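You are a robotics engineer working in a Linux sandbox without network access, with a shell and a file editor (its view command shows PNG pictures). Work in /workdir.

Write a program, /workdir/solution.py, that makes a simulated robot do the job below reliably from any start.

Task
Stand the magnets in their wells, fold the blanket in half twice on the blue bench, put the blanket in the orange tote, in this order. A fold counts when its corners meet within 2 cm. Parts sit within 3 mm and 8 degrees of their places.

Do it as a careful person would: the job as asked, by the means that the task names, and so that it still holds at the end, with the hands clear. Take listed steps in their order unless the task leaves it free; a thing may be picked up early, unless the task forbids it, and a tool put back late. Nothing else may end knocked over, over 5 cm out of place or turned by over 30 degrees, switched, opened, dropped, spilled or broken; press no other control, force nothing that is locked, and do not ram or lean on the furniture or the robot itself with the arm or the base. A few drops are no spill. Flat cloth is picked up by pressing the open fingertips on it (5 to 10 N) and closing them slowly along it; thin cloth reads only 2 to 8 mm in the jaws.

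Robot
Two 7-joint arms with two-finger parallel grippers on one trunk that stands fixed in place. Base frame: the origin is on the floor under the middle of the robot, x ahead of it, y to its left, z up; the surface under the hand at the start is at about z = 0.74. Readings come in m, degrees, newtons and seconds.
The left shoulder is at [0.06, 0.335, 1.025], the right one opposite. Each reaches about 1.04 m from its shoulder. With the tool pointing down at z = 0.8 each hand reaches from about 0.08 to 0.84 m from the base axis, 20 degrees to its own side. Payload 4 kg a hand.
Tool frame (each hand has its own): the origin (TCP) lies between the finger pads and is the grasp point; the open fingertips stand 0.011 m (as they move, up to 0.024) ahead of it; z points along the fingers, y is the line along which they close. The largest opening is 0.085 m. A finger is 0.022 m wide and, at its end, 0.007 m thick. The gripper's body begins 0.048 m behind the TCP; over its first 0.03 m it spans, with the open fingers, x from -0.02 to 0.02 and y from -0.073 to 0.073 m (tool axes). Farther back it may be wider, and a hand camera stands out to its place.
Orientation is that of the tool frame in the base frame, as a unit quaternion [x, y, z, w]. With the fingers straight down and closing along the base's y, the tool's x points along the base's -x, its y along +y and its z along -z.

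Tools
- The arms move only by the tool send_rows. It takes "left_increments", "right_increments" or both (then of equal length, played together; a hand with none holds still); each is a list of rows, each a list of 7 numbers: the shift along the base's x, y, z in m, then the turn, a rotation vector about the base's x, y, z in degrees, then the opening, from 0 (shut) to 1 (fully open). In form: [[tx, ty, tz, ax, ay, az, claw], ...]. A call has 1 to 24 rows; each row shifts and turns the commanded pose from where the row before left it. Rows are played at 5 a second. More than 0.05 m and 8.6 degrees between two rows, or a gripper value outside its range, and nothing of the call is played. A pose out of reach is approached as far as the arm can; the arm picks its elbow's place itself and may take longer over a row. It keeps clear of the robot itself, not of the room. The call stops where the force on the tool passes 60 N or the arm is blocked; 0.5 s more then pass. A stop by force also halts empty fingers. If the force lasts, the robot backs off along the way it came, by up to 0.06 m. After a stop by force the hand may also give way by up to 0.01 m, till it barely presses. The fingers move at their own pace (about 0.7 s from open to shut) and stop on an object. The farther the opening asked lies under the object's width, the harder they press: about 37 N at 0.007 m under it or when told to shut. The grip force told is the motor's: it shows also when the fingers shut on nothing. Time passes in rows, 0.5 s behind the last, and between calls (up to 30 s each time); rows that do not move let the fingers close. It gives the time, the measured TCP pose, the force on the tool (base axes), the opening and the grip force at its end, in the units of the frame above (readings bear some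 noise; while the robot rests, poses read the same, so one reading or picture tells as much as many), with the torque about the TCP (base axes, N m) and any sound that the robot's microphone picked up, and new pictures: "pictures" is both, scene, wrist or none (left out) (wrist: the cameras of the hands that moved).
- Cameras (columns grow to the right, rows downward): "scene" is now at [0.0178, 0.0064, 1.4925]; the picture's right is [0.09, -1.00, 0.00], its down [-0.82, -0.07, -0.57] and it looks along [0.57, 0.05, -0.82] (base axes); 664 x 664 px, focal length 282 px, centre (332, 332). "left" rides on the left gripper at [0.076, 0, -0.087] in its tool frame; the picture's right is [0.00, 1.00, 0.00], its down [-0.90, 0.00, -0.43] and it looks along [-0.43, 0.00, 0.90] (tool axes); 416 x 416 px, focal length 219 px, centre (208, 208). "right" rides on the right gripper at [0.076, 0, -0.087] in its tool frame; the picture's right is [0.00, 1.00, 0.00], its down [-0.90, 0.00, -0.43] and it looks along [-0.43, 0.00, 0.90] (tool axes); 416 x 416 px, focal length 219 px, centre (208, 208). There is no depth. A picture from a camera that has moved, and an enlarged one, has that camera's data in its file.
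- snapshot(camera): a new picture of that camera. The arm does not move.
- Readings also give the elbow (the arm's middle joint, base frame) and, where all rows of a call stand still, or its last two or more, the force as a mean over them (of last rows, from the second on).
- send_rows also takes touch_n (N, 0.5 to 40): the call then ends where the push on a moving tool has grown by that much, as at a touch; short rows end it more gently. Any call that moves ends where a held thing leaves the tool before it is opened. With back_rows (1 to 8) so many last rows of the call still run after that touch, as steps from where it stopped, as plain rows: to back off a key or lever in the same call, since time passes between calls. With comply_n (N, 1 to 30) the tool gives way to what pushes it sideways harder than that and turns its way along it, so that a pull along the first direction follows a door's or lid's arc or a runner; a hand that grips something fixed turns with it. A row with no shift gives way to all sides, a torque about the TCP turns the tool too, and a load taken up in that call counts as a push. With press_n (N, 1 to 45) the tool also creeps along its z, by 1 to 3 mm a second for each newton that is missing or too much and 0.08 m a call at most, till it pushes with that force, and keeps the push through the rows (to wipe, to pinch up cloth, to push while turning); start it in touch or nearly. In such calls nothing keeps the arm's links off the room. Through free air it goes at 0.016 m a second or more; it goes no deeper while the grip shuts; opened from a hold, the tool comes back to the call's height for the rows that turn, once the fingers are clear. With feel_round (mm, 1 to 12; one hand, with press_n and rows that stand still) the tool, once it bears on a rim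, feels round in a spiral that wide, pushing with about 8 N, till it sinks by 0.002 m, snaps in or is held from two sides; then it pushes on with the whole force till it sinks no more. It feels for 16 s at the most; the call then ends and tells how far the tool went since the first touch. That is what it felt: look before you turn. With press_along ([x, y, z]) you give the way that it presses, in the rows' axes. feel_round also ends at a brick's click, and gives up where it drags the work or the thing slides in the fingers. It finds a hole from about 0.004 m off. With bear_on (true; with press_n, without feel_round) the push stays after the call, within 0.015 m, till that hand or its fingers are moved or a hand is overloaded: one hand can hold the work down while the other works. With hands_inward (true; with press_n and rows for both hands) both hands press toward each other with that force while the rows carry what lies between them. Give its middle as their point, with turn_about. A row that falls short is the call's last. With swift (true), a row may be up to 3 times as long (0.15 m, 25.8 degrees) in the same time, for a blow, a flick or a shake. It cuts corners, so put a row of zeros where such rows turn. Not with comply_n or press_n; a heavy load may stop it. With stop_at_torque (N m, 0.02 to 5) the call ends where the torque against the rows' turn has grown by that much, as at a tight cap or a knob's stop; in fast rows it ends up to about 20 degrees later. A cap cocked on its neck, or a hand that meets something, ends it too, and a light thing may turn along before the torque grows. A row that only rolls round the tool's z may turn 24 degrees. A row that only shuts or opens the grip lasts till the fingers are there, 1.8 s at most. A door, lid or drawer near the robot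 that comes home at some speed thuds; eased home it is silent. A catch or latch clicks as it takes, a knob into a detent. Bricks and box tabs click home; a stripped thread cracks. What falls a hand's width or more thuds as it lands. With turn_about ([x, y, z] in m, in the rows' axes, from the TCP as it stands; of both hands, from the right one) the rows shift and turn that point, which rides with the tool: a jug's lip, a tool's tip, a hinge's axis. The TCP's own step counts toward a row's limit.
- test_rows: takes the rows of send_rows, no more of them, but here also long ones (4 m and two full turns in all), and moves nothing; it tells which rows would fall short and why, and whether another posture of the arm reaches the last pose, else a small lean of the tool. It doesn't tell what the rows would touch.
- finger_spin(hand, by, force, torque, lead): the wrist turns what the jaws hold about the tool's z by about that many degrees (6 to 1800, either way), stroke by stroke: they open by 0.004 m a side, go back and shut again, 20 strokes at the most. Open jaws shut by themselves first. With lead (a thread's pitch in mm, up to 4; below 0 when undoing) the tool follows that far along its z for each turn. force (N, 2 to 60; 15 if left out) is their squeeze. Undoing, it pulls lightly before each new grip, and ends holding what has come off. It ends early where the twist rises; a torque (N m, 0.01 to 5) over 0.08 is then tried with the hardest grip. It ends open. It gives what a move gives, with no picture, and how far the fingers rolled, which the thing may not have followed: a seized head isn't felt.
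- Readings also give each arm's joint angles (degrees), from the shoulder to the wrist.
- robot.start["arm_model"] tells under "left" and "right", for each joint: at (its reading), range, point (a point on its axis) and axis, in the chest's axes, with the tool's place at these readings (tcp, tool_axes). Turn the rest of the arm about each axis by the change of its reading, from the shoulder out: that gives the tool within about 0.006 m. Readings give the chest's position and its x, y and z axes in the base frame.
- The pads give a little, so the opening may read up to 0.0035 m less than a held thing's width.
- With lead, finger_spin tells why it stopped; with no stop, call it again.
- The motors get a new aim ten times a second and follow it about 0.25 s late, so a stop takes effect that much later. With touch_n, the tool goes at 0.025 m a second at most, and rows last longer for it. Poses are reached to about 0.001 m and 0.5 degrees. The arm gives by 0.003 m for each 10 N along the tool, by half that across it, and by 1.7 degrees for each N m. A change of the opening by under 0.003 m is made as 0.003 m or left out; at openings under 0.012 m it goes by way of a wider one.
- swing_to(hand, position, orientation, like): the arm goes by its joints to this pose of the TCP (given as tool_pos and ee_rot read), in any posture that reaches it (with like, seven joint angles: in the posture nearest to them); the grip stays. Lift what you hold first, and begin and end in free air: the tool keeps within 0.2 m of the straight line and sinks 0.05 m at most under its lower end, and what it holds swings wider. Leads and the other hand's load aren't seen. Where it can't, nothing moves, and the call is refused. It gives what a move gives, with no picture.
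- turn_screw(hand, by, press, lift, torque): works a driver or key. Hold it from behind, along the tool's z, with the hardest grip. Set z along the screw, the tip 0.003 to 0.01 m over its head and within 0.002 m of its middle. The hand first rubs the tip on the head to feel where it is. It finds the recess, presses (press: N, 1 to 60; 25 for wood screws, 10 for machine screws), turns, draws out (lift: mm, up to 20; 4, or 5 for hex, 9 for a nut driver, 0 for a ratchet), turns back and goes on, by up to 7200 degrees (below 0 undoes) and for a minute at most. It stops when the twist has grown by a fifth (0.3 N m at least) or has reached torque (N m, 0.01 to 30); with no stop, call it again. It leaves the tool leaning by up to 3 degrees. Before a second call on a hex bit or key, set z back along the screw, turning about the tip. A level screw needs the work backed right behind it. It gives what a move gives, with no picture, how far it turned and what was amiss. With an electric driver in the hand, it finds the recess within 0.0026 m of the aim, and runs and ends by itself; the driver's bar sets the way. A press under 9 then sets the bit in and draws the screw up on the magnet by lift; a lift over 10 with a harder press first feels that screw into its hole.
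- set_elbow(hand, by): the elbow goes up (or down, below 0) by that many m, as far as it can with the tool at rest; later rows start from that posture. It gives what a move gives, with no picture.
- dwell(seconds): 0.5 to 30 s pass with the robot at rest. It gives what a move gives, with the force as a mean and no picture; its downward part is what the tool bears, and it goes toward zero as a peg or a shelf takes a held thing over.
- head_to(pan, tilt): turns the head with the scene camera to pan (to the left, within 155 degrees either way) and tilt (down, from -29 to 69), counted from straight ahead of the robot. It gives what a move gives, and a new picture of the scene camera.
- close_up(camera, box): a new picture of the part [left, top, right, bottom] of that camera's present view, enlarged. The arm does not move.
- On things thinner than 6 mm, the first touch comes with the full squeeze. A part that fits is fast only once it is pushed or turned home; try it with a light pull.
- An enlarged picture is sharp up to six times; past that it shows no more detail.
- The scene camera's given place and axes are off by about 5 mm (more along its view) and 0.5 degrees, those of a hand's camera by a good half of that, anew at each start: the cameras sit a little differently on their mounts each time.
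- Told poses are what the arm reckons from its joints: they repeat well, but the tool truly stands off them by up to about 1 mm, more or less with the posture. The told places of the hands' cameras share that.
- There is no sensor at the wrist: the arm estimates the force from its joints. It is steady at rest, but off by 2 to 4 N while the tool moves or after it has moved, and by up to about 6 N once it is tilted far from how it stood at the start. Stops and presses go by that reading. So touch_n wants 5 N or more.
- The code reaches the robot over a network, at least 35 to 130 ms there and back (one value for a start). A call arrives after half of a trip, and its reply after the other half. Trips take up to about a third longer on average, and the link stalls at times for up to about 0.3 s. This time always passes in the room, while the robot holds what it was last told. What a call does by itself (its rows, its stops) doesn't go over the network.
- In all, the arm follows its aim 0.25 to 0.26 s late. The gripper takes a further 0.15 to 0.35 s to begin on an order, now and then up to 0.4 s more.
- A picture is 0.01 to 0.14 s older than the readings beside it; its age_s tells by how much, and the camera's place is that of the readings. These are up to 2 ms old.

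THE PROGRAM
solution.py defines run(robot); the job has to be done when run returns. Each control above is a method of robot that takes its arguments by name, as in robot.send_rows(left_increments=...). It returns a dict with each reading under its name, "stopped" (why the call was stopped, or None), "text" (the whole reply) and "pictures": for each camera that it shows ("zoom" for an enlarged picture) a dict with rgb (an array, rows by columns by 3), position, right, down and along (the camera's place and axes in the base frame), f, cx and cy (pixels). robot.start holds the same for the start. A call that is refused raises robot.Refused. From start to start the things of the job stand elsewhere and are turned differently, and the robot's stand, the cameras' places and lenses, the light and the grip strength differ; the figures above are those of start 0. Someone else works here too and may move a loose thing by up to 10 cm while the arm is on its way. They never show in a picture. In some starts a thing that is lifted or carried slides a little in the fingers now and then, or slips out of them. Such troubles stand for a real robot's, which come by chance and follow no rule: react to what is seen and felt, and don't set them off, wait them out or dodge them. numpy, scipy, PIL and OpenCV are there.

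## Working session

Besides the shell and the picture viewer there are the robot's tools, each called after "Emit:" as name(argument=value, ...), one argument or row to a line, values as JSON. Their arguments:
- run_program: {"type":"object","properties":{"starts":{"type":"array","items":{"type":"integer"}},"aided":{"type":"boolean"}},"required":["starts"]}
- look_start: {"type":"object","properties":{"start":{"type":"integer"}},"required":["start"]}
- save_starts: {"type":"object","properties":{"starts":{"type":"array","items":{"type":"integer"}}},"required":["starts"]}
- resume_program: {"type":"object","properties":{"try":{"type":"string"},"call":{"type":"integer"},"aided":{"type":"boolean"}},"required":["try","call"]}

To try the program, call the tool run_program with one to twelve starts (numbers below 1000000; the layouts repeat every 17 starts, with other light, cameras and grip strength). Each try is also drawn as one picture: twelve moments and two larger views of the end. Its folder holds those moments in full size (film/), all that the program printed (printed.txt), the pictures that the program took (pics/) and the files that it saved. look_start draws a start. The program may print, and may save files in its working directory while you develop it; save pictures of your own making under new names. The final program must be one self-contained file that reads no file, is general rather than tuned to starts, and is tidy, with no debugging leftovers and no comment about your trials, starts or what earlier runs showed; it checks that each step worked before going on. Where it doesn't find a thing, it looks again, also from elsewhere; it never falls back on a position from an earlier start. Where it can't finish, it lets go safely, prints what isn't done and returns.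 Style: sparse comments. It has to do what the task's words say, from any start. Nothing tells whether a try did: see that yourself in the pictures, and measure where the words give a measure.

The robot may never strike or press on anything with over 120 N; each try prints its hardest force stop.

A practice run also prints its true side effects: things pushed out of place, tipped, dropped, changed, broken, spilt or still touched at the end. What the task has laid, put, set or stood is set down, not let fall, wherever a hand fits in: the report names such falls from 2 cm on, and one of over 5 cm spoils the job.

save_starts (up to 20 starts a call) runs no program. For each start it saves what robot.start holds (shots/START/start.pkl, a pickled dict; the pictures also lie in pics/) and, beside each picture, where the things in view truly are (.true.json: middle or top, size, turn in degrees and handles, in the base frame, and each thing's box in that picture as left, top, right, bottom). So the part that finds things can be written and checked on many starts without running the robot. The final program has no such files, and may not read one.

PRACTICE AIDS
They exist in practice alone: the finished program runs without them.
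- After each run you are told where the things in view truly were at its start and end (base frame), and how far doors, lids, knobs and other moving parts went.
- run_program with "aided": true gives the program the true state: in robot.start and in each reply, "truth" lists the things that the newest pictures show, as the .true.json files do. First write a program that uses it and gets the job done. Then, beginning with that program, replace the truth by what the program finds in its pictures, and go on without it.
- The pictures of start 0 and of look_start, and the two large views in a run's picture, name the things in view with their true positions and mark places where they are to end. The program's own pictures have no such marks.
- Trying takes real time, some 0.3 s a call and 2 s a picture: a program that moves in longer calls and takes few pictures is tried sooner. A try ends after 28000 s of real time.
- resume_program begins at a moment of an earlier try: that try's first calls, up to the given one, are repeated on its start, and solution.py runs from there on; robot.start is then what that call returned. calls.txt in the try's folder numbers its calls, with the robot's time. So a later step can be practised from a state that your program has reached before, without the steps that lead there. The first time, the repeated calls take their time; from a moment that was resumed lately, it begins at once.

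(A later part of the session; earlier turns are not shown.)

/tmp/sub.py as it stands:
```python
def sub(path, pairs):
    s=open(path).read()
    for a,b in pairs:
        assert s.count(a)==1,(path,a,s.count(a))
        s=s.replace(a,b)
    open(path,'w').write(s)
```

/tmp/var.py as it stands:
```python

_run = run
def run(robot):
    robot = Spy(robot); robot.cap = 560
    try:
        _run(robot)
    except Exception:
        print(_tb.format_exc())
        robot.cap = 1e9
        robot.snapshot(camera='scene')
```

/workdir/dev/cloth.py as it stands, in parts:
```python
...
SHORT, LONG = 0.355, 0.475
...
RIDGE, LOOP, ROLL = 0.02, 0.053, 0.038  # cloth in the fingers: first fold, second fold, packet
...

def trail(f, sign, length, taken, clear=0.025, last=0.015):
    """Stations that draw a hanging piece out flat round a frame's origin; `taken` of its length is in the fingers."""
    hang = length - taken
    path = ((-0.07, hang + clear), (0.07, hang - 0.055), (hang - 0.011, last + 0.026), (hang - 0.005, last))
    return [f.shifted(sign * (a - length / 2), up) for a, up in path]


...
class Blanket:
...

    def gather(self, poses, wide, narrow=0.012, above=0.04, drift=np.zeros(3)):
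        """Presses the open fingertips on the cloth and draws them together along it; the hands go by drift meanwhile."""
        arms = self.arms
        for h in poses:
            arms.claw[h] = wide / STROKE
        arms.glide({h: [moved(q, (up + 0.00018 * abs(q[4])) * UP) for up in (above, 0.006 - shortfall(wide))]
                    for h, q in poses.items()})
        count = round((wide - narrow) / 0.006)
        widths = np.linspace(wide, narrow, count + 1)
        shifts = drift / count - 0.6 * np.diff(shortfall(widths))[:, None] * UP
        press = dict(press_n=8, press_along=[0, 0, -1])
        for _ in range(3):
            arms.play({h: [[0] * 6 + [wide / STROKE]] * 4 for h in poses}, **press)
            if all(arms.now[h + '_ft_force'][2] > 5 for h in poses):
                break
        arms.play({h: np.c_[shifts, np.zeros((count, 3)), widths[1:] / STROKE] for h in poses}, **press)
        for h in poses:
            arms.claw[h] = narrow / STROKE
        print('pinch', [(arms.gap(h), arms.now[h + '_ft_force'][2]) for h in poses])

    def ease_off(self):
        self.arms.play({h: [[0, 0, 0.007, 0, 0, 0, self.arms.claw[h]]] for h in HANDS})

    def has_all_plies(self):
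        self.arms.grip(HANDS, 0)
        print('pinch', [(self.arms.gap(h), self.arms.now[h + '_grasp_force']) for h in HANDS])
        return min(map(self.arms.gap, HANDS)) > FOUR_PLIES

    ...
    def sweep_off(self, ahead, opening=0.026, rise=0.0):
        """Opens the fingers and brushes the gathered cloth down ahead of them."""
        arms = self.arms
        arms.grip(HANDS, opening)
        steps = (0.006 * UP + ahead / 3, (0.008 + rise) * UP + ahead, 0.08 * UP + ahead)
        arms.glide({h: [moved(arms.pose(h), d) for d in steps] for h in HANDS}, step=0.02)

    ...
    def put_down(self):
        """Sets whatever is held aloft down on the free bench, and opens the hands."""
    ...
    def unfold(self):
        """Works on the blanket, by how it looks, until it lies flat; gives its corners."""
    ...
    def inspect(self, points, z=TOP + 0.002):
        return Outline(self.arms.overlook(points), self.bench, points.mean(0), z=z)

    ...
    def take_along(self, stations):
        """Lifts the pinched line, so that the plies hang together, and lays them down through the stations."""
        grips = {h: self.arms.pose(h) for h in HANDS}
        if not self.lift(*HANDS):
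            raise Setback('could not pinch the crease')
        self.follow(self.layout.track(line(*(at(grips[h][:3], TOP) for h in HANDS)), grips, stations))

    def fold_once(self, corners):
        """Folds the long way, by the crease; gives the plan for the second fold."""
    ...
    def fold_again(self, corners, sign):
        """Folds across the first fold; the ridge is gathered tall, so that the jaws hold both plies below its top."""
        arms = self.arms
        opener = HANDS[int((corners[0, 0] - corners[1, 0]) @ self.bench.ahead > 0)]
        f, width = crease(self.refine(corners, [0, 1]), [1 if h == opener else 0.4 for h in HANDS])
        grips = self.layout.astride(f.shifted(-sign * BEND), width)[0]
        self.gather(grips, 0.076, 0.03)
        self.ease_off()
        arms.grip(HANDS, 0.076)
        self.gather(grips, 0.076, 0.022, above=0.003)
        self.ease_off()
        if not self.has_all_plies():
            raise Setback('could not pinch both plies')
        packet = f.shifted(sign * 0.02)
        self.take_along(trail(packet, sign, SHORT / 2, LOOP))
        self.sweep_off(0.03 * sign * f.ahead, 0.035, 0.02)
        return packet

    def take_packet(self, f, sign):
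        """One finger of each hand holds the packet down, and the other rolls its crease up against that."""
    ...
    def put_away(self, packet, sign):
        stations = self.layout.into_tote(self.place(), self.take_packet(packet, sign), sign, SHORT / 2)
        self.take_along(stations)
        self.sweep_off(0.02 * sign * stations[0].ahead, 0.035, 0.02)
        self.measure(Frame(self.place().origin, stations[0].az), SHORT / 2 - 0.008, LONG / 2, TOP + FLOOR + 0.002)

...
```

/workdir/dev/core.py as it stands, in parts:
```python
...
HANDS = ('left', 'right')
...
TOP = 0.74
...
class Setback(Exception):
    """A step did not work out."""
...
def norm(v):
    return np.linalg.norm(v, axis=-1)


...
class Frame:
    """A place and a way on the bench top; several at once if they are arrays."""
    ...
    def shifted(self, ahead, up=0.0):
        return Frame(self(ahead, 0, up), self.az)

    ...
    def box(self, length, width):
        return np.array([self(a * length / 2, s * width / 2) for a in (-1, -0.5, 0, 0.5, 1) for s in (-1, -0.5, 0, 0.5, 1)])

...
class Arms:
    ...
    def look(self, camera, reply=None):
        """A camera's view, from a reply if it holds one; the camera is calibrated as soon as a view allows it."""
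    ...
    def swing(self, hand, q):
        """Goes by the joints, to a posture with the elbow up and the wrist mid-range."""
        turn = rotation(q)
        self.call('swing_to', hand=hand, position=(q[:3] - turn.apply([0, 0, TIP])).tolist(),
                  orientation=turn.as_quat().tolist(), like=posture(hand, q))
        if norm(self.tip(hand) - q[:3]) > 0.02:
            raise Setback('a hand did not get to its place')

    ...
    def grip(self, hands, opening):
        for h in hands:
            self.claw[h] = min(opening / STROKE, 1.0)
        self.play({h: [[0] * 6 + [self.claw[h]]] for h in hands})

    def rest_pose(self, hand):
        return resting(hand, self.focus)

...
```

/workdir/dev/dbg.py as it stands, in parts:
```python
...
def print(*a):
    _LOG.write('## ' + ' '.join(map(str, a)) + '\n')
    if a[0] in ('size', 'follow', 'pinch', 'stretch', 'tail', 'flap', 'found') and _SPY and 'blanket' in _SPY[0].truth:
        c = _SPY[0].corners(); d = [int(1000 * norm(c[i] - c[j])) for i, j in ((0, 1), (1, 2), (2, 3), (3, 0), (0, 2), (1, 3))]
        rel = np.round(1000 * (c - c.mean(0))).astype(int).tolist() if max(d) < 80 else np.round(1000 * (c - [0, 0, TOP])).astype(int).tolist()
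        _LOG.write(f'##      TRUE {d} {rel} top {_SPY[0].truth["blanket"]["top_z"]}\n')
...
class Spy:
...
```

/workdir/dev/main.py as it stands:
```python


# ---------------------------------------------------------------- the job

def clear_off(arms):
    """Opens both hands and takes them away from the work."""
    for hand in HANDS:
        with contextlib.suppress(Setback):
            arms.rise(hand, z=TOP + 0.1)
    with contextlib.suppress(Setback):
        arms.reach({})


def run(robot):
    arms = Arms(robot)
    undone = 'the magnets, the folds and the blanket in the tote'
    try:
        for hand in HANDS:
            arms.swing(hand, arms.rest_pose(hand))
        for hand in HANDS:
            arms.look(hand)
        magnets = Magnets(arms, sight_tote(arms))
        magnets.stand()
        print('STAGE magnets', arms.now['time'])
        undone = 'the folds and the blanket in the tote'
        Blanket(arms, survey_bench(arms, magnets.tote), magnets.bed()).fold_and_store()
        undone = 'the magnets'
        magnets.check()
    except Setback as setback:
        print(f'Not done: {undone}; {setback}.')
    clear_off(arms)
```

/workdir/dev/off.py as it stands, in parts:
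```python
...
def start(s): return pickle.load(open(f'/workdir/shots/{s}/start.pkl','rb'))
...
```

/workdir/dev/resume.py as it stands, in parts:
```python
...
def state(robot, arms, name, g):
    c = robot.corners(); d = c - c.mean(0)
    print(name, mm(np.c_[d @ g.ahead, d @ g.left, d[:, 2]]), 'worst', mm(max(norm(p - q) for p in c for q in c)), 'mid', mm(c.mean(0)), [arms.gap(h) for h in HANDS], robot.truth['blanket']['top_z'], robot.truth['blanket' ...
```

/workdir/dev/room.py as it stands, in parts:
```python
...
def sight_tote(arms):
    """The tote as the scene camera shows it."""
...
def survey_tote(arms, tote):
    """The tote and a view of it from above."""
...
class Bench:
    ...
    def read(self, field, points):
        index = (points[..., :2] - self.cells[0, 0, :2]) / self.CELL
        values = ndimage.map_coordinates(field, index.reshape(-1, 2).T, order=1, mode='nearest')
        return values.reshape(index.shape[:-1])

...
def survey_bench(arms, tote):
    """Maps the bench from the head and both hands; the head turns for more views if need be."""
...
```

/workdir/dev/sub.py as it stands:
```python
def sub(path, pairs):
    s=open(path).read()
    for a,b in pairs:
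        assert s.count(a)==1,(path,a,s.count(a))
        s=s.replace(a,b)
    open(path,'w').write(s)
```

```bash
cd /workdir; for r in 045 046 047 048 049 050 051 052 053 054 055 056 057 058 059; do echo "== $r"; grep '^##' runs/${r}_start1/log.txt | grep -v 'shift\|packing\|rough' | cut -c4-200 | head -9; done 2>/dev/null | cut -c1-190 | head -130
```

```text
== 045
{'tilts': (25, 0), 'open': 0.026}
strain [[0.0, 0.0, 0.0, 0.0], [0.01, 0.02, 0.0, 0.0]] [[[15.0, 15.0], [45.0, -15.0], [45.0, -15.0], [25.0, -15.0]], [[10.0, -30.0], [10.0, 0.0], [10.0, 0.0], [0.0, 0.0]]]
HANG [[-6, 127, 27], [11, 116, 27], [12, 115, 16], [8, 116, 17]] worst 24 [0.0027, 0.0024] 0.937
LAID [[147, 120, 1], [156, 110, 3], [174, 109, 2], [169, 106, 1]] worst 29 [0.0024, 0.0024] 0.772
OPEN [[152, 119, 1], [160, 110, 2], [178, 108, 2], [174, 106, 1]] worst 29 [0.0255, 0.0265] 0.772
FREE [[152, 119, 1], [160, 110, 2], [178, 108, 2], [174, 106, 1]] worst 29 [0.0255, 0.0265] 0.772
[ 0.5325 -0.0475  0.752 ]
== 046
start 336.6 [(0.0054, 4.4), (0.0041, 4.6)]
time: 336.6
dwell 339.2 [(0.0054, 4.1), (0.0041, 4.6)]
shut again 340.0 [(0.0054, 4.3), (0.0041, 5.0)]
time: 340.0
0.5mm 345.5 [(0.0054, 4.7), (0.0041, 4.3)]
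shut 351.1 [(0.0054, 4.6), (0.0041, 4.8)]
4mm 352.7 [(0.0051, 4.5), (0.0044, 1.3)]
shut 358.3 [(0.0051, 4.1), (0.0027, 30.8)]
== 047
{'opening': 0.045, 'centre': 0.012, 'up': 0.055, 'hands': ('left', 'right'), 'squeeze': True}
START [[-154, -118, 1], [-163, -109, 2], [-181, -107, 2], [-177, -105, 1]] worst 29 [(0.0255, 0.0), (0.0265, 0.0)] 0.772
[array([  0.4418,  -0.0475,   0.8016,  -0.1464,  24.8003, -14.8636]), array([ 0.6229, -0.0473,  0.8019,  0.0003,  0.1146, -0.3438])]
SHUT [[-143, -120, 1], [-148, -109, 3], [-170, -108, 2], [-165, -106, 1]] worst 29 [(0.0105, 28.4), (0.0105, 28.7)] 0.778
SQUEEZED [[-145, -118, 1], [-150, -105, 4], [-171, -103, 2], [-167, -105, 1]] worst 30 [(0.0109, 29.7), (0.0065, 25.0)] 0.78
strain [[0.0, 0.0, 0.0, 0.0, 0.02, 0.04], [0.02, 0.0, 0.0, 0.0, 0.0, 0.0]] [[[34.80025281058475, 0.0], [34.80025281058475, 0.0], [34.80025281058475, 15.0], [34.80025281058475, 15.0], [34.800
RIM [[22, -97, 1], [20, -84, 4], [-1, -80, 2], [2, -82, 1]] worst 29 [(0.0099, 26.4), (0.0031, 31.2)] 0.816
IN [[158, -88, 5], [164, -78, 14], [159, -80, 32], [155, -81, 27]] worst 28 [(0.0099, 26.4), (0.0037, 30.9)] 0.809
FREE [[156, -89, 5], [161, -79, 14], [159, -81, 33], [155, -82, 28]] worst 29 [(0.0258, 0.0), (0.0265, 0.1)] 0.81
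== 048
size [ -7.6665 -10.1725] [-8.8737 -4.8277] [1.4545 1.2954 1.0012 1.6748] [ 0.7902  0.2475  0.3231  0.2313  0.8044 -0.0983  0.34   -0.1184]
     TRUE [346, 465, 349, 472, 588, 579] [[335, -123, 1], [327, 223, 1], [792, 247, 1], [807, -102, 1]] top 0.753
refine 0 [-1.8]
refine 1 [8.0]
pinch [(0.0031, 3.7), (0.0027, 30.4)]
     TRUE [347, 403, 350, 417, 544, 533] [[366, -122, 1], [359, 225, 1], [762, 251, 1], [783, -99, 1]] top 0.784
follow [0.0031, 0.0027]
     TRUE [346, 36, 349, 39, 361, 337] [[250, -131, 62], [267, 215, 57], [292, 227, 33], [274, -122, 32]] top 1.009
follow [0.0031, 0.0027]
== 049
over moved [0, 0, 0, 0] hands [(0, 4.1, -0.12, 0.0626, 0.0, [0.5, 0.1, 1.1], [-0.22, 0.08, 0.08]), (0, 3.6, 0.09, 0.0619, 0.1, [-1.1, 0.0, 2.3], [-0.17, -0.31, 0.13])]
pressed moved [0, 0, 0, 0] hands [(1, -2.4, -0.22, 0.0632, 2.3, [-1.7, 0.3, 11.3], [0.02, 0.12, -0.04]), (1, -2.3, 0.11, 0.0629, 2.9, [-3.0, -0.7, 11.4], [-0.16, -0.15, 0.08])]
gathered moved [28, 27, -23, -22] hands [(2, 3.6, -0.47, 0.0105, 1.6, [-1.3, -0.6, 13.2], [-0.05, 0.15, -0.07]), (2, 3.4, 0.37, 0.0109, 2.8, [-0.7, -1.6, 14.2], [-0.16, -0.25, -0.06])]
eased moved [28, 27, -23, -22] hands [(2, 3.6, -0.39, 0.0105, 2.1, [-0.7, 0.3, 11.6], [-0.05, 0.15, -0.07]), (2, 3.4, 0.37, 0.0109, 3.1, [0.2, -1.2, 11.1], [-0.13, -0.29, -0.06])]
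shut moved [33, 31, -30, -24] hands [(2, 3.5, -0.8, 0.0031, 7.2, [-0.6, -0.2, 12.0], [0.11, 0.11, -0.09]), (2, 3.4, 0.78, 0.0041, 7.1, [-2.0, -0.1, 10.7], [-0.09, -0.58, 0.01])]
lifted moved [35, 27, -36, -26] hands [(0, 21.2, -0.39, 0.0027, 5.4, [1.0, -1.2, -1.7], [-0.08, 0.08, -0.13]), (0, 20.3, 0.36, 0.0031, 3.5, [-2.0, 1.5, -1.1], [-0.07, -0.43, 0.04])]
follow [0.0027, 0.0031]
     TRUE [340, 32, 345, 17, 356, 329] [[258, -121, 45], [256, 219, 44], [284, 235, 46], [269, -110, 38]] top 1.012
follow [0.0027, 0.0031]
== 050
over moved [0, 0, 0, 0] [0, 0, 0, 0] hands [(0, 6.7, -0.2, 0.0452, 0.2, [0.9, 0.1, 1.3], [-0.19, 0.18, 0.06]), (0, 7.3, 0.09, 0.0452, 0.1, [-2.5, 0.1, 2.9], [-0.15, -0.45, 0.1])]
pressed moved [0, 0, 0, 0] [0, 0, 0, 0] hands [(1, 1.0, -0.38, 0.0459, 1.8, [-2.1, 0.7, 13.0], [-0.03, 0.18, -0.04]), (1, 0.5, 0.17, 0.0456, 0.9, [-1.3, 0.1, 11.1], [-0.3, -0.23, 0.06])]
gathered moved [20, 23, -14, -15] [0, 2, 3, 0] hands [(4, 3.5, -0.72, 0.0105, 1.5, [0.2, 1.1, 14.1], [-0.04, -0.03, -0.07]), (2, 2.8, 0.44, 0.0105, 0.4, [-1.6, -0.2, 12.7], [-0.2, -0.29, -0.
eased moved [20, 23, -14, -15] [0, 2, 3, 0] hands [(4, 3.5, -0.56, 0.0099, 0.6, [0.7, 0.5, 10.6], [-0.06, -0.06, -0.07]), (2, 2.8, 0.44, 0.0105, 0.6, [-1.2, 0.0, 11.1], [-0.19, -0.33, -0.08]
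shut moved [23, 24, -16, -17] [-1, 2, 3, 0] hands [(3, 3.1, -0.47, 0.0027, 7.1, [0.4, 0.6, 11.0], [-0.08, 0.13, -0.04]), (3, 3.0, 0.59, 0.0024, 31.0, [-0.9, 0.0, 9.4], [-0.2, -0.34, 0.05])]
lifted moved [20, 23, -17, -20] [1, 1, 1, -1] hands [(1, 21.3, -0.23, 0.0027, 7.6, [0.8, 0.0, -1.7], [-0.06, 0.09, -0.16]), (0, 20.5, 0.27, 0.0024, 30.9, [-0.5, -1.4, -0.1], [0.08, -0.35, -0
follow [0.0027, 0.0024]
     TRUE [343, 16, 353, 11, 351, 345] [[251, -121, 32], [258, 222, 40], [266, 230, 28], [262, -123, 33]] top 1.009
follow [0.0027, 0.0024]
== 051
gathered moved [18, 18, -13, -12] [0, 2, 3, 1] hands [(3, 3.6, 0.0095, 0.9), (2, 2.6, 0.0109, 0.6)]
lifted moved [21, 22, -18, -20] [0, 0, 1, -1] hands [(0, 23.0, 0.0027, 9.9), (0, 21.5, 0.0024, 31.0)]
follow [0.0027, 0.0024]
     TRUE [344, 17, 352, 10, 351, 345] [[249, -121, 34], [257, 223, 40], [268, 230, 28], [259, -122, 34]] top 1.01
follow [0.0024, 0.0024]
     TRUE [347, 13, 355, 4, 352, 350] [[336, -122, 2], [345, 225, 3], [333, 230, 1], [339, -125, 1]] top 0.773
size [-3.6408 -5.9904] [-6.1254 -3.0685] [0.0758 0.7932 1.2914 2.297 ] [ 0.3343  0.2304  0.3352 -0.121   0.5656  0.2306  0.5696 -0.1184]
     TRUE [347, 13, 355, 5, 352, 350] [[335, -122, 2], [345, 225, 3], [333, 230, 1], [339, -125, 1]] top 0.755
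refine 0 [3.8, -1.4]
== 052
gathered moved [8, 7, 0, -4] [-1, 1, 0, -2] hands [(1, 3.1, 0.0299, 0.1), (1, 2.5, 0.0289, 0.8)]
lifted moved [22, 25, -18, -21] [2, 2, 0, -1] hands [(2, 30.0, 0.0027, 6.4), (2, 28.6, 0.0027, 3.8)]
follow [0.0027, 0.0027]
     TRUE [345, 14, 352, 9, 351, 346] [[253, -121, 32], [257, 224, 38], [263, 230, 26], [262, -122, 33]] top 1.009
follow [0.0027, 0.0027]
     TRUE [347, 12, 354, 4, 351, 350] [[335, -120, 2], [345, 227, 3], [333, 231, 1], [338, -123, 1]] top 0.771
size [-3.9962 -4.    ] [-5.849  -4.0207] [0.     1.5    1.7895 2.5862] [ 0.3354  0.232   0.3337 -0.119   0.567   0.232   0.5672 -0.119 ]
     TRUE [347, 12, 353, 3, 351, 349] [[335, -120, 2], [345, 227, 3], [333, 231, 1], [338, -122, 1]] top 0.755
refine 0 [3.8, -0.0]
== 053
size [ -7.7319 -10.2407] [-9.1271 -4.7354] [1.5672 1.2994 0.9895 1.7321] [ 0.7897  0.2476  0.3228  0.2313  0.804  -0.0979  0.3397 -0.1185]
     TRUE [346, 465, 349, 472, 588, 579] [[335, -123, 1], [327, 223, 1], [792, 247, 1], [807, -102, 1]] top 0.753
refine 0 [-2.2]
refine 1 [7.8]
pinch [(0.0031, 4.9), (0.0027, 7.7)]
     TRUE [349, 424, 352, 434, 559, 549] [[357, -123, 1], [350, 226, 1], [774, 250, 1], [791, -102, 1]] top 0.758
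follow [0.0027, 0.0027]
     TRUE [341, 15, 352, 11, 348, 345] [[256, -119, 34], [265, 222, 45], [272, 229, 33], [267, -123, 36]] top 1.012
follow [0.0027, 0.0024]
== 054
size [ -7.6253 -10.4947] [-8.8761 -4.9089] [1.5281 1.3104 0.9517 1.6714] [ 0.79    0.2477  0.323   0.2312  0.8043 -0.0982  0.3402 -0.1185]
     TRUE [346, 465, 349, 472, 588, 579] [[335, -123, 1], [327, 223, 1], [792, 247, 1], [807, -102, 1]] top 0.753
refine 0 [-1.8]
refine 1 [8.1]
pinch [(0.0027, 7.0), (0.0027, 6.8)]
     TRUE [349, 425, 352, 434, 560, 549] [[356, -124, 1], [348, 225, 1], [773, 250, 1], [790, -102, 1]] top 0.758
follow [0.0027, 0.0027]
     TRUE [343, 16, 352, 10, 349, 346] [[254, -120, 33], [262, 223, 45], [272, 229, 33], [264, -123, 35]] top 1.012
follow [0.0027, 0.0027]
== 055
{'left': array([ 0.362 ,  0.0548,  0.74  , -0.2   , 30.    ,  0.    ]), 'right': array([ 0.545 ,  0.0542,  0.74  , -0.2   ,  0.    ,  0.    ])}
pinch [(0.0071, 15.8), (0.0044, 30.6)]
     TRUE [308, 11, 315, 3, 312, 311] [[340, -100, 2], [351, 208, 3], [340, 212, 1], [342, -103, 1]] top 0.761
again [(0.0071, 12.3), (0.0044, 31.2)]
again [(0.0068, 14.0), (0.0044, 30.3)]
Traceback (most recent call last):
== 056
{'opening': 0.05, 'tilt': 0, 'variants': ((0, 0.04, 0.02), (-30, 0.04, 0.02)), 'down': 0.008, 'lean': 0}
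{'left': array([  0.362 ,   0.0548,   0.74  , 179.8   ,   0.    ,   0.    ]), 'right': array([ 0.545 ,  0.0542,  0.74  , -0.2   ,  0.    ,  0.    ])} 0.03399211402943143 [0.5579020845906331,
pinch [(0.0051, 30.9), (0.0065, 15.1)]
     TRUE [293, 11, 315, 21, 297, 311] [[331, -87, 2], [348, 206, 3], [337, 210, 1], [343, -105, 1]] top 0.761
hang 0 [[10, -26, 37], [-9, 15, -5], [-3, 1, -15], [3, 9, -17]] worst 65 mid [341, 206, 773] [0.0051, 0.0065] 0.939 0.07
dragged 0 0.04 [[60, -28, -1], [-22, 17, 2], [-23, 3, 1], [-16, 7, -1]] worst 94 mid [333, 146, 742] [0.0051, 0.0061] 0.798 0.25
laid 0.02 [[60, -28, -1], [-22, 17, 2], [-23, 3, 1], [-16, 7, -1]] worst 94 mid [333, 146, 742] [0.0051, 0.0061] 0.778 0.26
hang -30 [[3, -23, 36], [-5, 17, -6], [0, 1, -16], [3, 4, -16]] worst 59 mid [338, 206, 774] [0.0051, 0.0061] 0.938 0.07
dragged -30 0.04 [[55, -27, -1], [-18, 18, 2], [-20, 4, 1], [-15, 5, -1]] worst 86 mid [334, 150, 742] [0.0048, 0.0048] 0.796 0.25
== 057
{'strokes': ((0.076, 0.03), (0.076, 0.022)), 'tilt': 0, 'drag': 0.04, 'last': 0.014, 'pin': 0.04, 'pics': True, 'regrip': True}
stroke moved [23, -28, -28, 23] [-3, 3, 3, -2] top 0.773 [(-2, 2.0, 0.0292, 1.0, 9.5), (1, 1.6, 0.0279, 1.1, 7.0)]
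reopened moved [24, -22, -22, 24] [3, 2, 2, 4] top 0.772 [(2, 3.6, 0.0762, 0.0, 0.1), (-2, 1.1, 0.0755, 0.1, -1.2)]
stroke moved [50, -51, -51, 50] [1, 3, 4, 2] top 0.788 [(-2, 2.7, 0.0207, 1.7, 5.9), (2, 2.1, 0.0207, 0.1, 7.8)]
shut moved [55, -51, -51, 56] [9, 2, 2, 9] top 0.792 [(1, 5.0, 0.0044, 30.8, 2.1), (-1, 2.3, 0.0153, 28.0, 3.5)]
hang 0.1225 [124, 118, 125, 127] [[7, -7, -1], [-7, 10, 5], [-2, -1, -2], [3, -3, -4]] worst 23 mid [340, 208, 764] [0.0044, 0.0153] 0.935 0.05
laid [[9, -8, -2], [-3, 13, 3], [-4, -1, 1], [-1, -4, -2]] worst 25 mid [333, 160, 743] [0.0044, 0.0153] 0.803 0.21
free [[8, -8, -2], [-3, 13, 3], [-5, 0, 1], [-1, -4, -2]] worst 24 mid [332, 161, 743] [0.0357, 0.0354] 0.773 0.25
== 058
{'cycles': ((0.06, 0.0), (0.06, 0.0)), 'last': 0.014}
open [[8, -8, -2], [-3, 13, 3], [-5, 0, 1], [-1, -4, -2]] worst 24 mid [332, 160, 743] [0.0605, 0.0605] 0.789 0.24
free [[9, -8, -2], [-3, 13, 3], [-4, 0, 1], [-1, -4, -2]] worst 25 mid [332, 161, 743] [0.0605, 0.0605] 0.772 0.25
again [(0.0, 22.5), (0.0044, 8.8)] [0.009801631903717745, 0.010100047999520023]
shut [[9, -13, -2], [-3, 18, 3], [-5, 3, 1], [-2, -8, -2]] worst 33 mid [348, 188, 743] [0.0, 0.0044] 0.767 0.24
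```

```bash
cd /workdir; ls runs/057_start1/pics runs/056_start1/pics runs/056_start1/film runs/059_start1/pics| tr '\n' ' '; grep '^##' runs/059_start1/log.txt | cut -c1-220; sed -n 1,40p dev/t25.py | cut -c1-200; cat dev/mont.py
```

```text
runs/056_start1/film: 00_330s.png 01_330s.png 02_349s.png 03_349s.png 04_349s.png 05_368s.png 06_368s.png 07_390s.png 08_390s.png 09_390s.png 10_390s.png 11_390s.png  runs/056_start1/pics: 140_left.json 140_left.png 140_right.json 140_right.png 159_left.json 159_left.png 159_right.json 159_right.png  runs/057_start1/pics: 140_left.json 140_left.png 140_right.json 140_right.png 149_left.json 149_left.png 149_right.json 149_right.png 155_left.json 155_left.png 155_right.json 155_right.png 161_left.json 161_left.png 161_right.json 161_right.png  runs/059_start1/pics: 163_left.json 163_left.png 163_right.json 163_right.png 165_left.json 165_left.png 165_right.json 165_right.png 166_left.json 166_left.png 166_right.json 166_right.png 168_left.json 168_left.png 168_right.json 168_right.png 173_left.json 173_left.png 173_right.json 173_right.png ## {'cycles': ((0.045, 0.0),), 'last': 0.014, 'drop': 0.002}
## edge left [ 0.3619 -0.0015  0.74  ] -88.78319478431952 [ 0.0001  0.0345 -0.9994]
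## edge right [0.5449 0.0121 0.74  ] -83.52367871963077 [ 0.0001  0.0345 -0.9994]
## pressed moved [0, 0, 0, 0] [0, 0, 0, 0] top 0.77 [(0, 0.3, 0.0517, 0.4, 4.3), (0, -0.8, 0.0513, 0.4, 3.3)]
## pushed moved [0, -1, 0, -1] [2, 2, 2, 2] top 0.777 [(-16, 3.8, 0.015, 1.8, 10.0), (-18, 2.6, 0.0139, 0.7, 9.2)]
## shut moved [-2, -2, -2, -2] [3, 3, 3, 3] top 0.777 [(-15, 4.1, 0.0048, 30.5, 8.9), (-18, 2.8, 0.0075, 26.8, 9.8)]
## hang 0.1295 [145, 136, 144, 145] [[2, -6, -3], [-4, 11, 6], [-1, -1, -2], [2, -2, -3]] worst 20 mid [354, 206, 752] [0.0048, 0.0075] 0.929 0.05
## laid [[5, -7, -2], [-1, 10, 3], [-3, -3, 0], [-1, -2, -2]] worst 19 mid [352, 176, 743] [0.0048, 0.0075] 0.788 0.21
## free [[5, -6, -2], [-1, 11, 3], [-3, -3, 0], [-1, -2, -2]] worst 19 mid [351, 177, 743] [0.0347, 0.0357] 0.771 0.25


HAND_BALLS[5] = [0, 0, 0.125, 0.03]
def grips_(arms): return [(arms.gap(h), arms.now[h + '_grasp_force']) for h in HANDS]
def back(opening): return 0.0134 * (opening / STROKE) ** 2.7

def run(robot):
    robot = Spy(robot)
    try:
        O = dict(strokes=((0.076, 0.03), (0.076, 0.022)), tilt=0, drag=0.04, last=0.014, pin=0.04, pics=True, regrip=True)
        O.update(KKK); print(O)
        arms, bench = resumed(robot, claw=1.0)
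        b = Blanket(arms, bench, 0.0275)
        f, width = Frame(np.array([0.4535, 0.0545, TOP]), 89.8), 0.235
        g = Frame(f.origin, -90.0)
        az = {'left': 179.8, 'right': -0.2}
        def poses(s, bank=0, tilt=0):
            return {h: pose(s(0, SIDE[h] * (width / 2 - INSET)), az[h], O['tilt'] + (tilt if h == 'right' else -tilt), bank * -SIDE[h]) for h in HANDS}
        grips = poses(f)
        c0 = robot.corners()
        def rep(name):
            print(name, 'moved', mm((robot.corners() - c0) @ f.ahead), mm((robot.corners() - c0) @ f.left), 'top', robot.truth['blanket']['top_z'], [(mm((arms.tip(h) - grips[h][:3]) @ f.ahead), round(
        def stroke(grips, wide, narrow, above):
            for h in HANDS: arms.claw[h] = wide / STROKE
            arms.glide({h: [moved(q, up * UP) for up in above + [0.007 - back(wide)]] for h, q in grips.items()}, rest=1)
            arms.play({h: [[0] * 6 + [wide / STROKE]] * 4 for h in HANDS}, press_n=8, press_along=[0, 0, -1])
            w = np.linspace(wide, narrow, round((wide - narrow) / 0.006) + 1)
            arms.play({h: np.c_[np.zeros((len(w) - 1, 2)), -0.6 * np.diff(back(w)), np.zeros((len(w) - 1, 3)), w[1:] / STROKE] for h in HANDS}, press_n=8, press_along=[0, 0, -1])
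            for h in HANDS: arms.claw[h] = narrow / STROKE
            rep('stroke')
            arms.glide({h: [moved(q, 0.008 * UP)] for h, q in grips.items()}, ease=False, pictures='wrist' if O['pics'] else 'none')
        arms.reach({h: moved(q, 0.06 * UP) for h, q in grips.items()})
        taken = 0
        for i, (wide, narrow) in enumerate(O['strokes']):
            if i: arms.grip(HANDS, wide); rep('reopened')
            stroke(grips, wide, narrow, [] if i else [0.04])
            taken += (wide - narrow) / 2
        taken += narrow / 2 - 0.006
        arms.grip(HANDS, 0)
        rep('shut')
import sys
from PIL import Image, ImageDraw
def mont(files, out, cols=4, size=480):
    rows=(len(files)+cols-1)//cols
    W=Image.new('RGB',(cols*size,rows*size))
    for i,f in enumerate(files):
        im=Image.open(f).convert('RGB'); im.thumbnail((size,size)) if max(im.size)>size else None
        k=size/max(im.size); im=im.resize((int(im.size[0]*k),int(im.size[1]*k)),Image.LANCZOS)
        ImageDraw.Draw(im).text((4,4),(f.split('/')[1][4:].replace('start','s')+' ' if f.startswith('runs') else '')+f.split('/')[-1],fill='red')
        W.paste(im,((i%cols)*size,(i//cols)*size))
    W.save(out)
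if __name__=='__main__':
    mont(sys.argv[4:],sys.argv[1],int(sys.argv[2]),int(sys.argv[3]))
```

```bash
cd /workdir; python3 dev/mont.py v/a.png 4 416 runs/057_start1/pics/{140_left,149_left,155_left,161_left}.png runs/059_start1/pics/{163_left,165_left,168_left,173_left}.png
```

```text
(no output)
```

View /workdir/v/a.png

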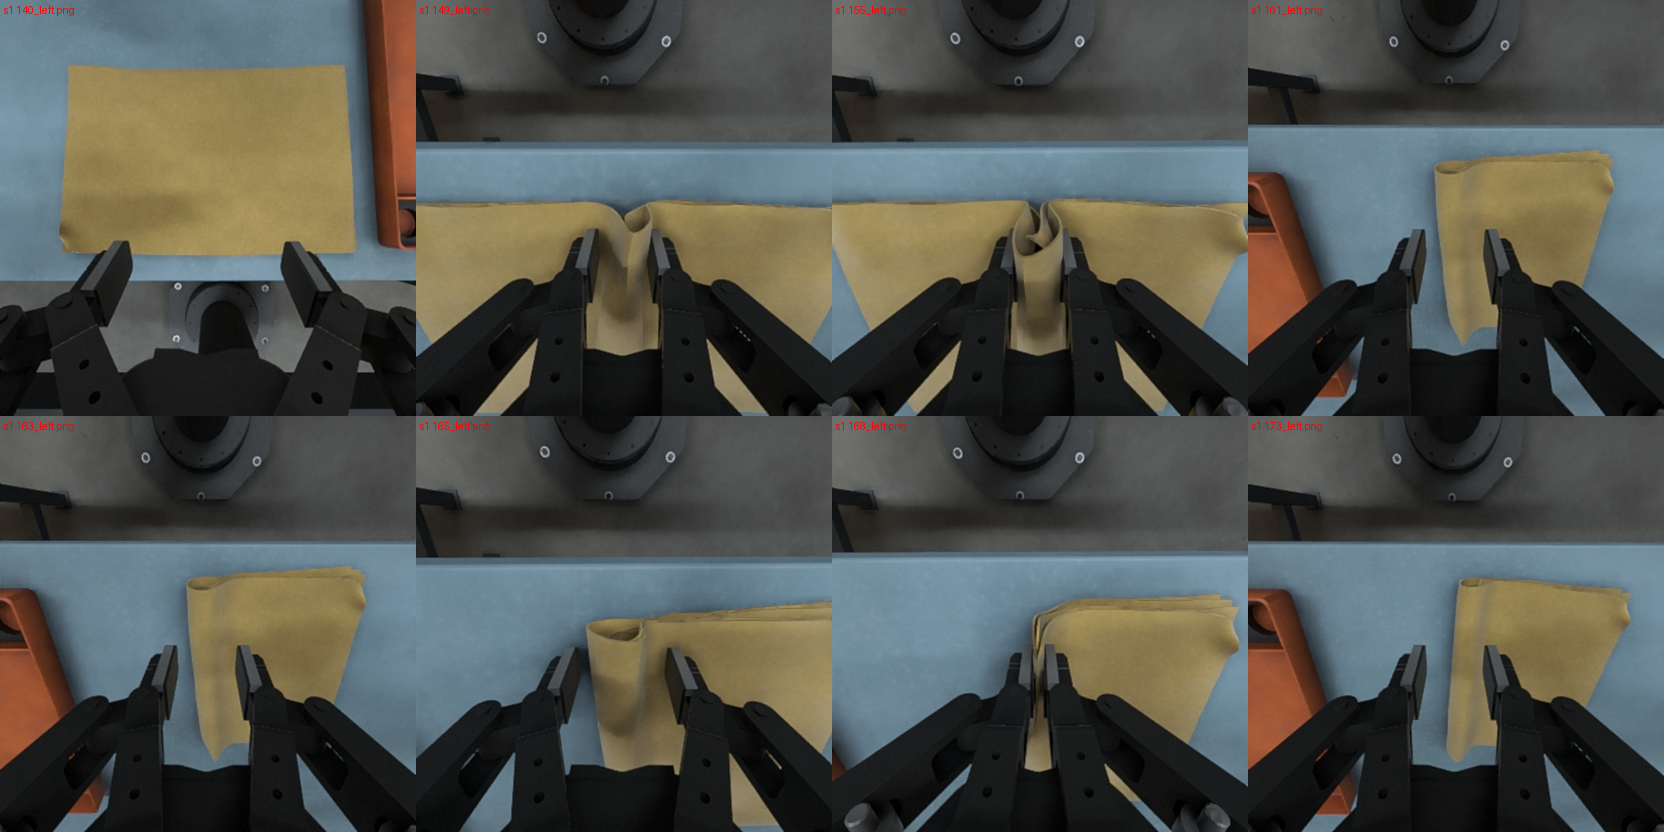

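```bash
cd /workdir; cat > dev/f2.py <<'E'
import sys,re,ast,numpy as np
def show(path):
    L=open(path).read().split('\n'); on=False; last=None; c0=None
    for i,l in enumerate(L):
        if l.startswith('     c '): c=np.array(ast.literal_eval(l[7:l.index(' open')])); 
        else: c=None
        if l.startswith('['): cur=l
        if 'STAGE half' in l: on=True; c0=last
        if on and ('SETBACK' in l or 'STAGE done' in l): on=False; print(l)
        if c is not None:
            last=c
            if on:
                tips=[np.array(x.split(),float) for x in re.findall(r'\| [lr] \[([^\]]*)\]',cur)]
                gaps=re.findall(r'gap ([\d.]+) g([\d.]+)',cur)
                e=c0[1]-c0[0]; e/=np.linalg.norm(e); n=np.array([-e[1],e[0],0])
                if len(tips)==2:
                    t=min(tips,key=lambda t:abs((t-c0.mean(0))@n))
                    d=c-t
                    print(cur.split()[2][:26].ljust(26),'len',np.round(1000*np.linalg.norm(d,axis=1)).astype(int),'e',np.round(1000*d@e).astype(int),'n',np.round(1000*d@n).astype(int),'z',np.round(1000*(c[:,2]-.74)).astype(int),round(1000*(t[2]-.74)),' '.join(f'{1000*float(a):.0f}/{float(b):.0f}' for a,b in gaps))
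for p in sys.argv[1:]: print('==',p); show(f'runs/{p}/log.txt')
E
python3 dev/f2.py 067_start39 067_start43 067_start48 | sed 's/  */ /g'
```

```text
== 067_start39
gather<fold_again<fold_and len [182 175 180 177] e [-181 174 179 -176] n [-21 -21 -19 -22] z [1 1 1 3] -4 78/4 77/2
gather<fold_again<fold_and len [156 152 157 151] e [-154 151 156 -149] n [-24 -19 -18 -24] z [1 1 2 3] 5 28/1 29/1
ease_off<fold_again<fold_a len [155 154 158 150] e [-153 152 157 -148] n [-23 -20 -20 -24] z [1 1 2 3] 9 31/0 29/0
gather<fold_again<fold_and len [156 152 157 151] e [-154 150 155 -149] n [-23 -19 -19 -23] z [1 1 2 3] -4 77/3 77/2
gather<fold_again<fold_and len [131 124 129 124] e [-129 123 128 -122] n [-21 -16 -16 -22] z [1 1 2 2] 6 22/3 21/1
ease_off<fold_again<fold_a len [134 128 132 127] e [-133 127 131 -126] n [-17 -16 -16 -19] z [1 1 2 2] 9 21/0 21/0
grip<has_all_plies<fold_ag len [137 124 126 127] e [-137 122 124 -126] n [-11 -18 -19 -16] z [1 1 2 1] 10 4/34 6/14
lift<take_along<fold_again len [134 120 123 124] e [-130 113 116 -119] n [-12 -21 -22 -17] z [1 1 2 1] 34 4/34 6/14
follow<take_along<fold_aga len [147 125 124 129] e [ -5 6 8 -10] n [-11 -22 -27 -17] z [ 3 27 29 22] 150 4/34 4/34
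follow<take_along<fold_aga len [141 108 94 127] e [-140 -105 -90 -125] n [ -9 -22 -26 -18] z [1 1 6 2] 19 4/34 4/34
grip<sweep_off<fold_again< len [141 109 94 127] e [-140 -106 -90 -125] n [-10 -21 -26 -18] z [1 1 6 2] 20 35/0 36/0
sweep_off<fold_again<fold_ len [193 164 150 180] e [-168 -133 -118 -153] n [ -9 -21 -26 -17] z [1 1 6 2] 95 35/0 36/0
## SETBACK the blanket does not lie as it should 491.6
== 067_start43
gather<fold_again<fold_and len [178 174 183 175] e [-175 172 181 -174] n [-22 -22 -29 -20] z [ 4 21 1 1] -6 77/2 77/3
gather<fold_again<fold_and len [154 151 160 153] e [-153 149 158 -152] n [-21 -19 -26 -20] z [ 5 21 1 1] 4 29/1 30/1
ease_off<fold_again<fold_a len [153 150 161 151] e [-152 149 158 -150] n [-21 -21 -28 -20] z [ 4 21 1 1] 7 29/0 29/0
gather<fold_again<fold_and len [153 152 161 152] e [-151 150 158 -150] n [-20 -19 -26 -19] z [ 4 21 1 1] -6 77/1 77/3
gather<fold_again<fold_and len [127 123 134 126] e [-125 122 131 -124] n [-22 -17 -23 -20] z [ 4 22 1 1] 4 22/2 22/2
ease_off<fold_again<fold_a len [130 126 139 128] e [-128 125 136 -127] n [-20 -17 -24 -18] z [ 4 22 1 1] 7 21/0 21/0
grip<has_all_plies<fold_ag len [129 125 138 128] e [-128 124 135 -127] n [-18 -16 -23 -16] z [ 4 22 1 1] 7 14/26 8/12
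lift<take_along<fold_again len [126 118 137 126] e [-123 116 130 -122] n [-16 -16 -22 -14] z [ 5 22 1 1] 31 14/26 7/12
follow<take_along<fold_aga len [131 124 149 136] e [-14 19 -1 -7] n [-20 -18 -17 -18] z [20 29 1 14] 149 14/26 4/3
follow<take_along<fold_aga len [131 88 134 133] e [-130 -87 -134 -133] n [-16 -1 -12 -13] z [6 1 1 2] 15 14/26 5/4
grip<sweep_off<fold_again< len [131 89 134 133] e [-130 -88 -133 -132] n [-15 -1 -11 -12] z [6 1 1 2] 15 35/0 35/0
== 067_start48
gather<fold_again<fold_and len [180 177 183 175] e [-179 176 181 -174] n [-20 -19 -27 -24] z [5 2 5 5] -1 77/2 77/2
gather<fold_again<fold_and len [157 154 160 152] e [-156 153 158 -150] n [-23 -13 -20 -26] z [4 2 5 5] 7 31/2 30/2
ease_off<fold_again<fold_a len [161 155 161 156] e [-160 155 160 -155] n [-14 -14 -21 -18] z [4 2 4 5] 8 30/0 29/0
grip<fold_again<fold_and_s len [164 162 167 160] e [-163 161 166 -158] n [-16 -17 -24 -20] z [4 2 5 5] 8 76/0 76/0
gather<fold_again<fold_and len [136 133 139 132] e [-135 132 137 -130] n [-20 -14 -22 -23] z [4 2 4 5] 8 22/2 22/3
ease_off<fold_again<fold_a len [136 134 140 132] e [-135 133 138 -130] n [-16 -15 -22 -20] z [4 2 4 5] 9 21/1 22/1
grip<has_all_plies<fold_ag len [130 123 128 125] e [-128 122 126 -123] n [-19 -18 -25 -21] z [3 2 4 4] 10 5/6 6/16
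lift<take_along<fold_again len [136 123 126 124] e [-132 118 121 -118] n [-17 -16 -23 -20] z [5 2 5 2] 33 5/5 6/15
follow<take_along<fold_aga len [151 130 133 127] e [23 18 27 -2] n [ 13 -14 -21 -6] z [ 1 21 21 23] 150 5/5 5/15
follow<take_along<fold_aga len [156 120 114 126] e [-155 -118 -112 -124] n [ 9 -10 -16 -13] z [2 1 1 1] 15 5/5 6/15
grip<sweep_off<fold_again< len [156 120 114 126] e [-155 -119 -112 -124] n [ 8 -10 -16 -14] z [1 1 1 1] 15 35/0 36/0
## SETBACK the blanket does not lie as it should 519.9
```

```bash
cd /workdir; tail -22 runs/057_start1/calls.txt | cut -c1-150; head -5 runs/059_start1/printed.txt | cut -c1-300; head -3 runs/059_start1/log.txt | cut -c1-200;  grep -n 'STAGE half' -A3 runs/067_start39/log.txt | cut -c1-120; cat var.sh build.sh
```

```text
104 326.8 s send_rows
105 330.1 s send_rows
106 333.9 s send_rows
107 337.6 s send_rows
108 341.4 s send_rows
109 346.9 s send_rows
110 349.0 s send_rows
111 350.7 s send_rows
112 352.1 s send_rows
113 357.3 s send_rows
114 358.1 s send_rows
115 359.6 s send_rows
116 360.6 s send_rows
117 361.9 s send_rows
118 367.8 s send_rows
119 368.5 s send_rows
120 370.7 s send_rows
121 371.8 s send_rows
122 374.8 s send_rows
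123 377.6 s send_rows
124 378.9 s send_rows
125 381.1 s send_rows
## {'cycles': ((0.045, 0.0),), 'last': 0.014, 'drop': 0.002}
## edge left [ 0.3619 -0.0015  0.74  ] -88.78319478431952 [ 0.0001  0.0345 -0.9994]
## edge right [0.5449 0.0121 0.74  ] -83.52367871963077 [ 0.0001  0.0345 -0.9994]
375:## STAGE half 445.3
376-[187] send_rows reach<view_at<overlook<survey_tote<fold_and_store t=448.9 real=765 right+left | l [0.5236 0.5239 1.0
377-## tote [ 0.5706 -0.2713  0.74  ] 0.7664400935173017 0.3474438786506653 0.22947001457214355 True
378-[188] send_rows reach<hover<refine<fold_again<fold_and_store t=452.3 real=770 right+left | l [0.4087 0.0823 0.8746] 
#!/bin/sh
sed "s/KKK/$2/" $1 > /tmp/var.py && ./build.sh /tmp/var.py; date
#!/bin/sh
cat dev/core.py dev/room.py dev/magnets.py dev/cloth.py dev/main.py dev/dbg.py dev/resume.py ${1:-dev/t1.py} > solution.py && python3 -m py_compile solution.py
```

```bash
cd /workdir; cp dev/cloth.py dev/cloth_v12.py; cat > /tmp/e.py <<'E'
exec(open('dev/sub.py').read())
sub('dev/cloth.py', [
('''def trail(f, sign, length, taken, clear=0.025, last=0.015):
    """Stations that draw a hanging piece out flat round a frame's origin; `taken` of its length is in the fingers."""
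    hang = length - taken
    path = ((-0.07, hang + clear), (0.07, hang - 0.055), (hang - 0.011, last + 0.026), (hang - 0.005, last))
''','''def trail(f, sign, length, taken, clear=0.025, last=0.015, drag=0.0):
    """Stations that draw a hanging piece out flat round a frame's origin; `taken` of its length is in the fingers."""
    hang = length - taken
    path = ((-0.07 - drag, hang + clear), (0.07 - drag, max(hang - 0.055 - drag / 5, 0.04)), (hang - 0.011, last + 0.026), (hang - 0.005, last))
'''),
('''    def gather(self, poses, wide, narrow=0.012, above=0.04, drift=np.zeros(3)):''','''    def gather(self, poses, wide, narrow=0.012, above=0.04, drift=np.zeros(3), force=8):'''),
('press = dict(press_n=8, press_along','press = dict(press_n=force, press_along'),
('''        self.gather(grips, 0.076, 0.03)
        self.ease_off()
        arms.grip(HANDS, 0.076)
        self.gather(grips, 0.076, 0.022, above=0.003)
        self.ease_off()
        if not self.has_all_plies():
            raise Setback('could not pinch both plies')
        packet = f.shifted(sign * 0.02)
        self.take_along(trail(packet, sign, SHORT / 2, LOOP))
''','''        strokes = self.variant
        print('variant', strokes)
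        for i, narrow in enumerate(strokes):
            if i:
                self.ease_off()
                arms.grip(HANDS, 0.076)
            self.gather(grips, 0.076, narrow, above=0.003 if i else 0.04, force=10)
        arms.look('left'), arms.look('right')
        if not self.has_all_plies():
            raise Setback('could not pinch both plies')
        packet = f.shifted(sign * 0.02)
        self.take_along(trail(packet, sign, SHORT / 2, 0.035 + sum(0.076 - s for s in strokes[:-1]) / 2, 0.04, drag=0.1))
'''),
])
E
python3 /tmp/e.py; cat dev/t28.py; cat > dev/t31.py <<'E'

def run(robot):
    robot = Spy(robot); robot.cap = KKK
    try:
        arms = Arms(robot)
        for hand in HANDS: arms.swing(hand, arms.rest_pose(hand))
        for hand in HANDS: arms.look(hand)
        tote = survey_tote(arms, sight_tote(arms))[0]
        b = Blanket(arms, survey_bench(arms, tote), 0.0275)
        n = int(robot.start['pictures']['scene']['rgb'].sum())
        for k in range(9):
            b.variant = [(0.03, 0.012), (0.036, 0.036, 0.012)][(n + k) % 2]
            corners = b.unfold()
            print('STAGE flat', arms.now['time'])
            try:
                corners, sign = b.fold_once(corners)
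                print('STAGE half', arms.now['time'])
                packet = b.fold_again(corners, sign)
                g = Frame(packet.origin, packet.az + 90 - 90 * sign)
                state(robot, arms, 'RES fold2', g)
                b.measure = lambda f, l, w, z=TOP + 0.002: Blanket.inspect(b, f.box(l + 0.08, w + 0.08), z).corners(f.az)[0]
                f = b.take_packet(packet, sign)
                b.take_along(trail(packet, sign, SHORT / 2, ROLL, 0.04, drag=0.1))
                b.sweep_off(0.03 * sign * f.ahead, 0.035, 0.02)
                state(robot, arms, 'RES again', g)
                b.put_away(packet, sign)
                state(robot, arms, 'RES tote', g)
                print('STAGE done', arms.now['time'])
                return
            except Setback as setback:
                print('SETBACK', setback, arms.now['time'])
                b.put_down()
            b.__dict__.pop('measure', None)
    except Exception:
        print(_tb.format_exc())
        robot.cap = 1e9
        robot.snapshot(camera='scene')
E
./var.sh dev/t31.py 520
```

```text
def run(robot):
    robot = Spy(robot); robot.cap = 290
    try:
        arms = Arms(robot)
        for h in HANDS: arms.swing(h, arms.rest_pose(h))
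        for h in HANDS: arms.look(h)
        tote = survey_tote(arms, sight_tote(arms))[0]
        b = Blanket(arms, survey_bench(arms, tote), 0.0275)
        corners = b.unfold()
        robot.cap = 380
        print('STAGE flat', arms.now['time'])
        b.fold_and_store(corners)
        print('STAGE done', arms.now['time'])
        arms.reach({})
    except Exception:
        print(_tb.format_exc())
        robot.cap = 1e9
        arms.look('scene')
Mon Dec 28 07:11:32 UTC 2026
```

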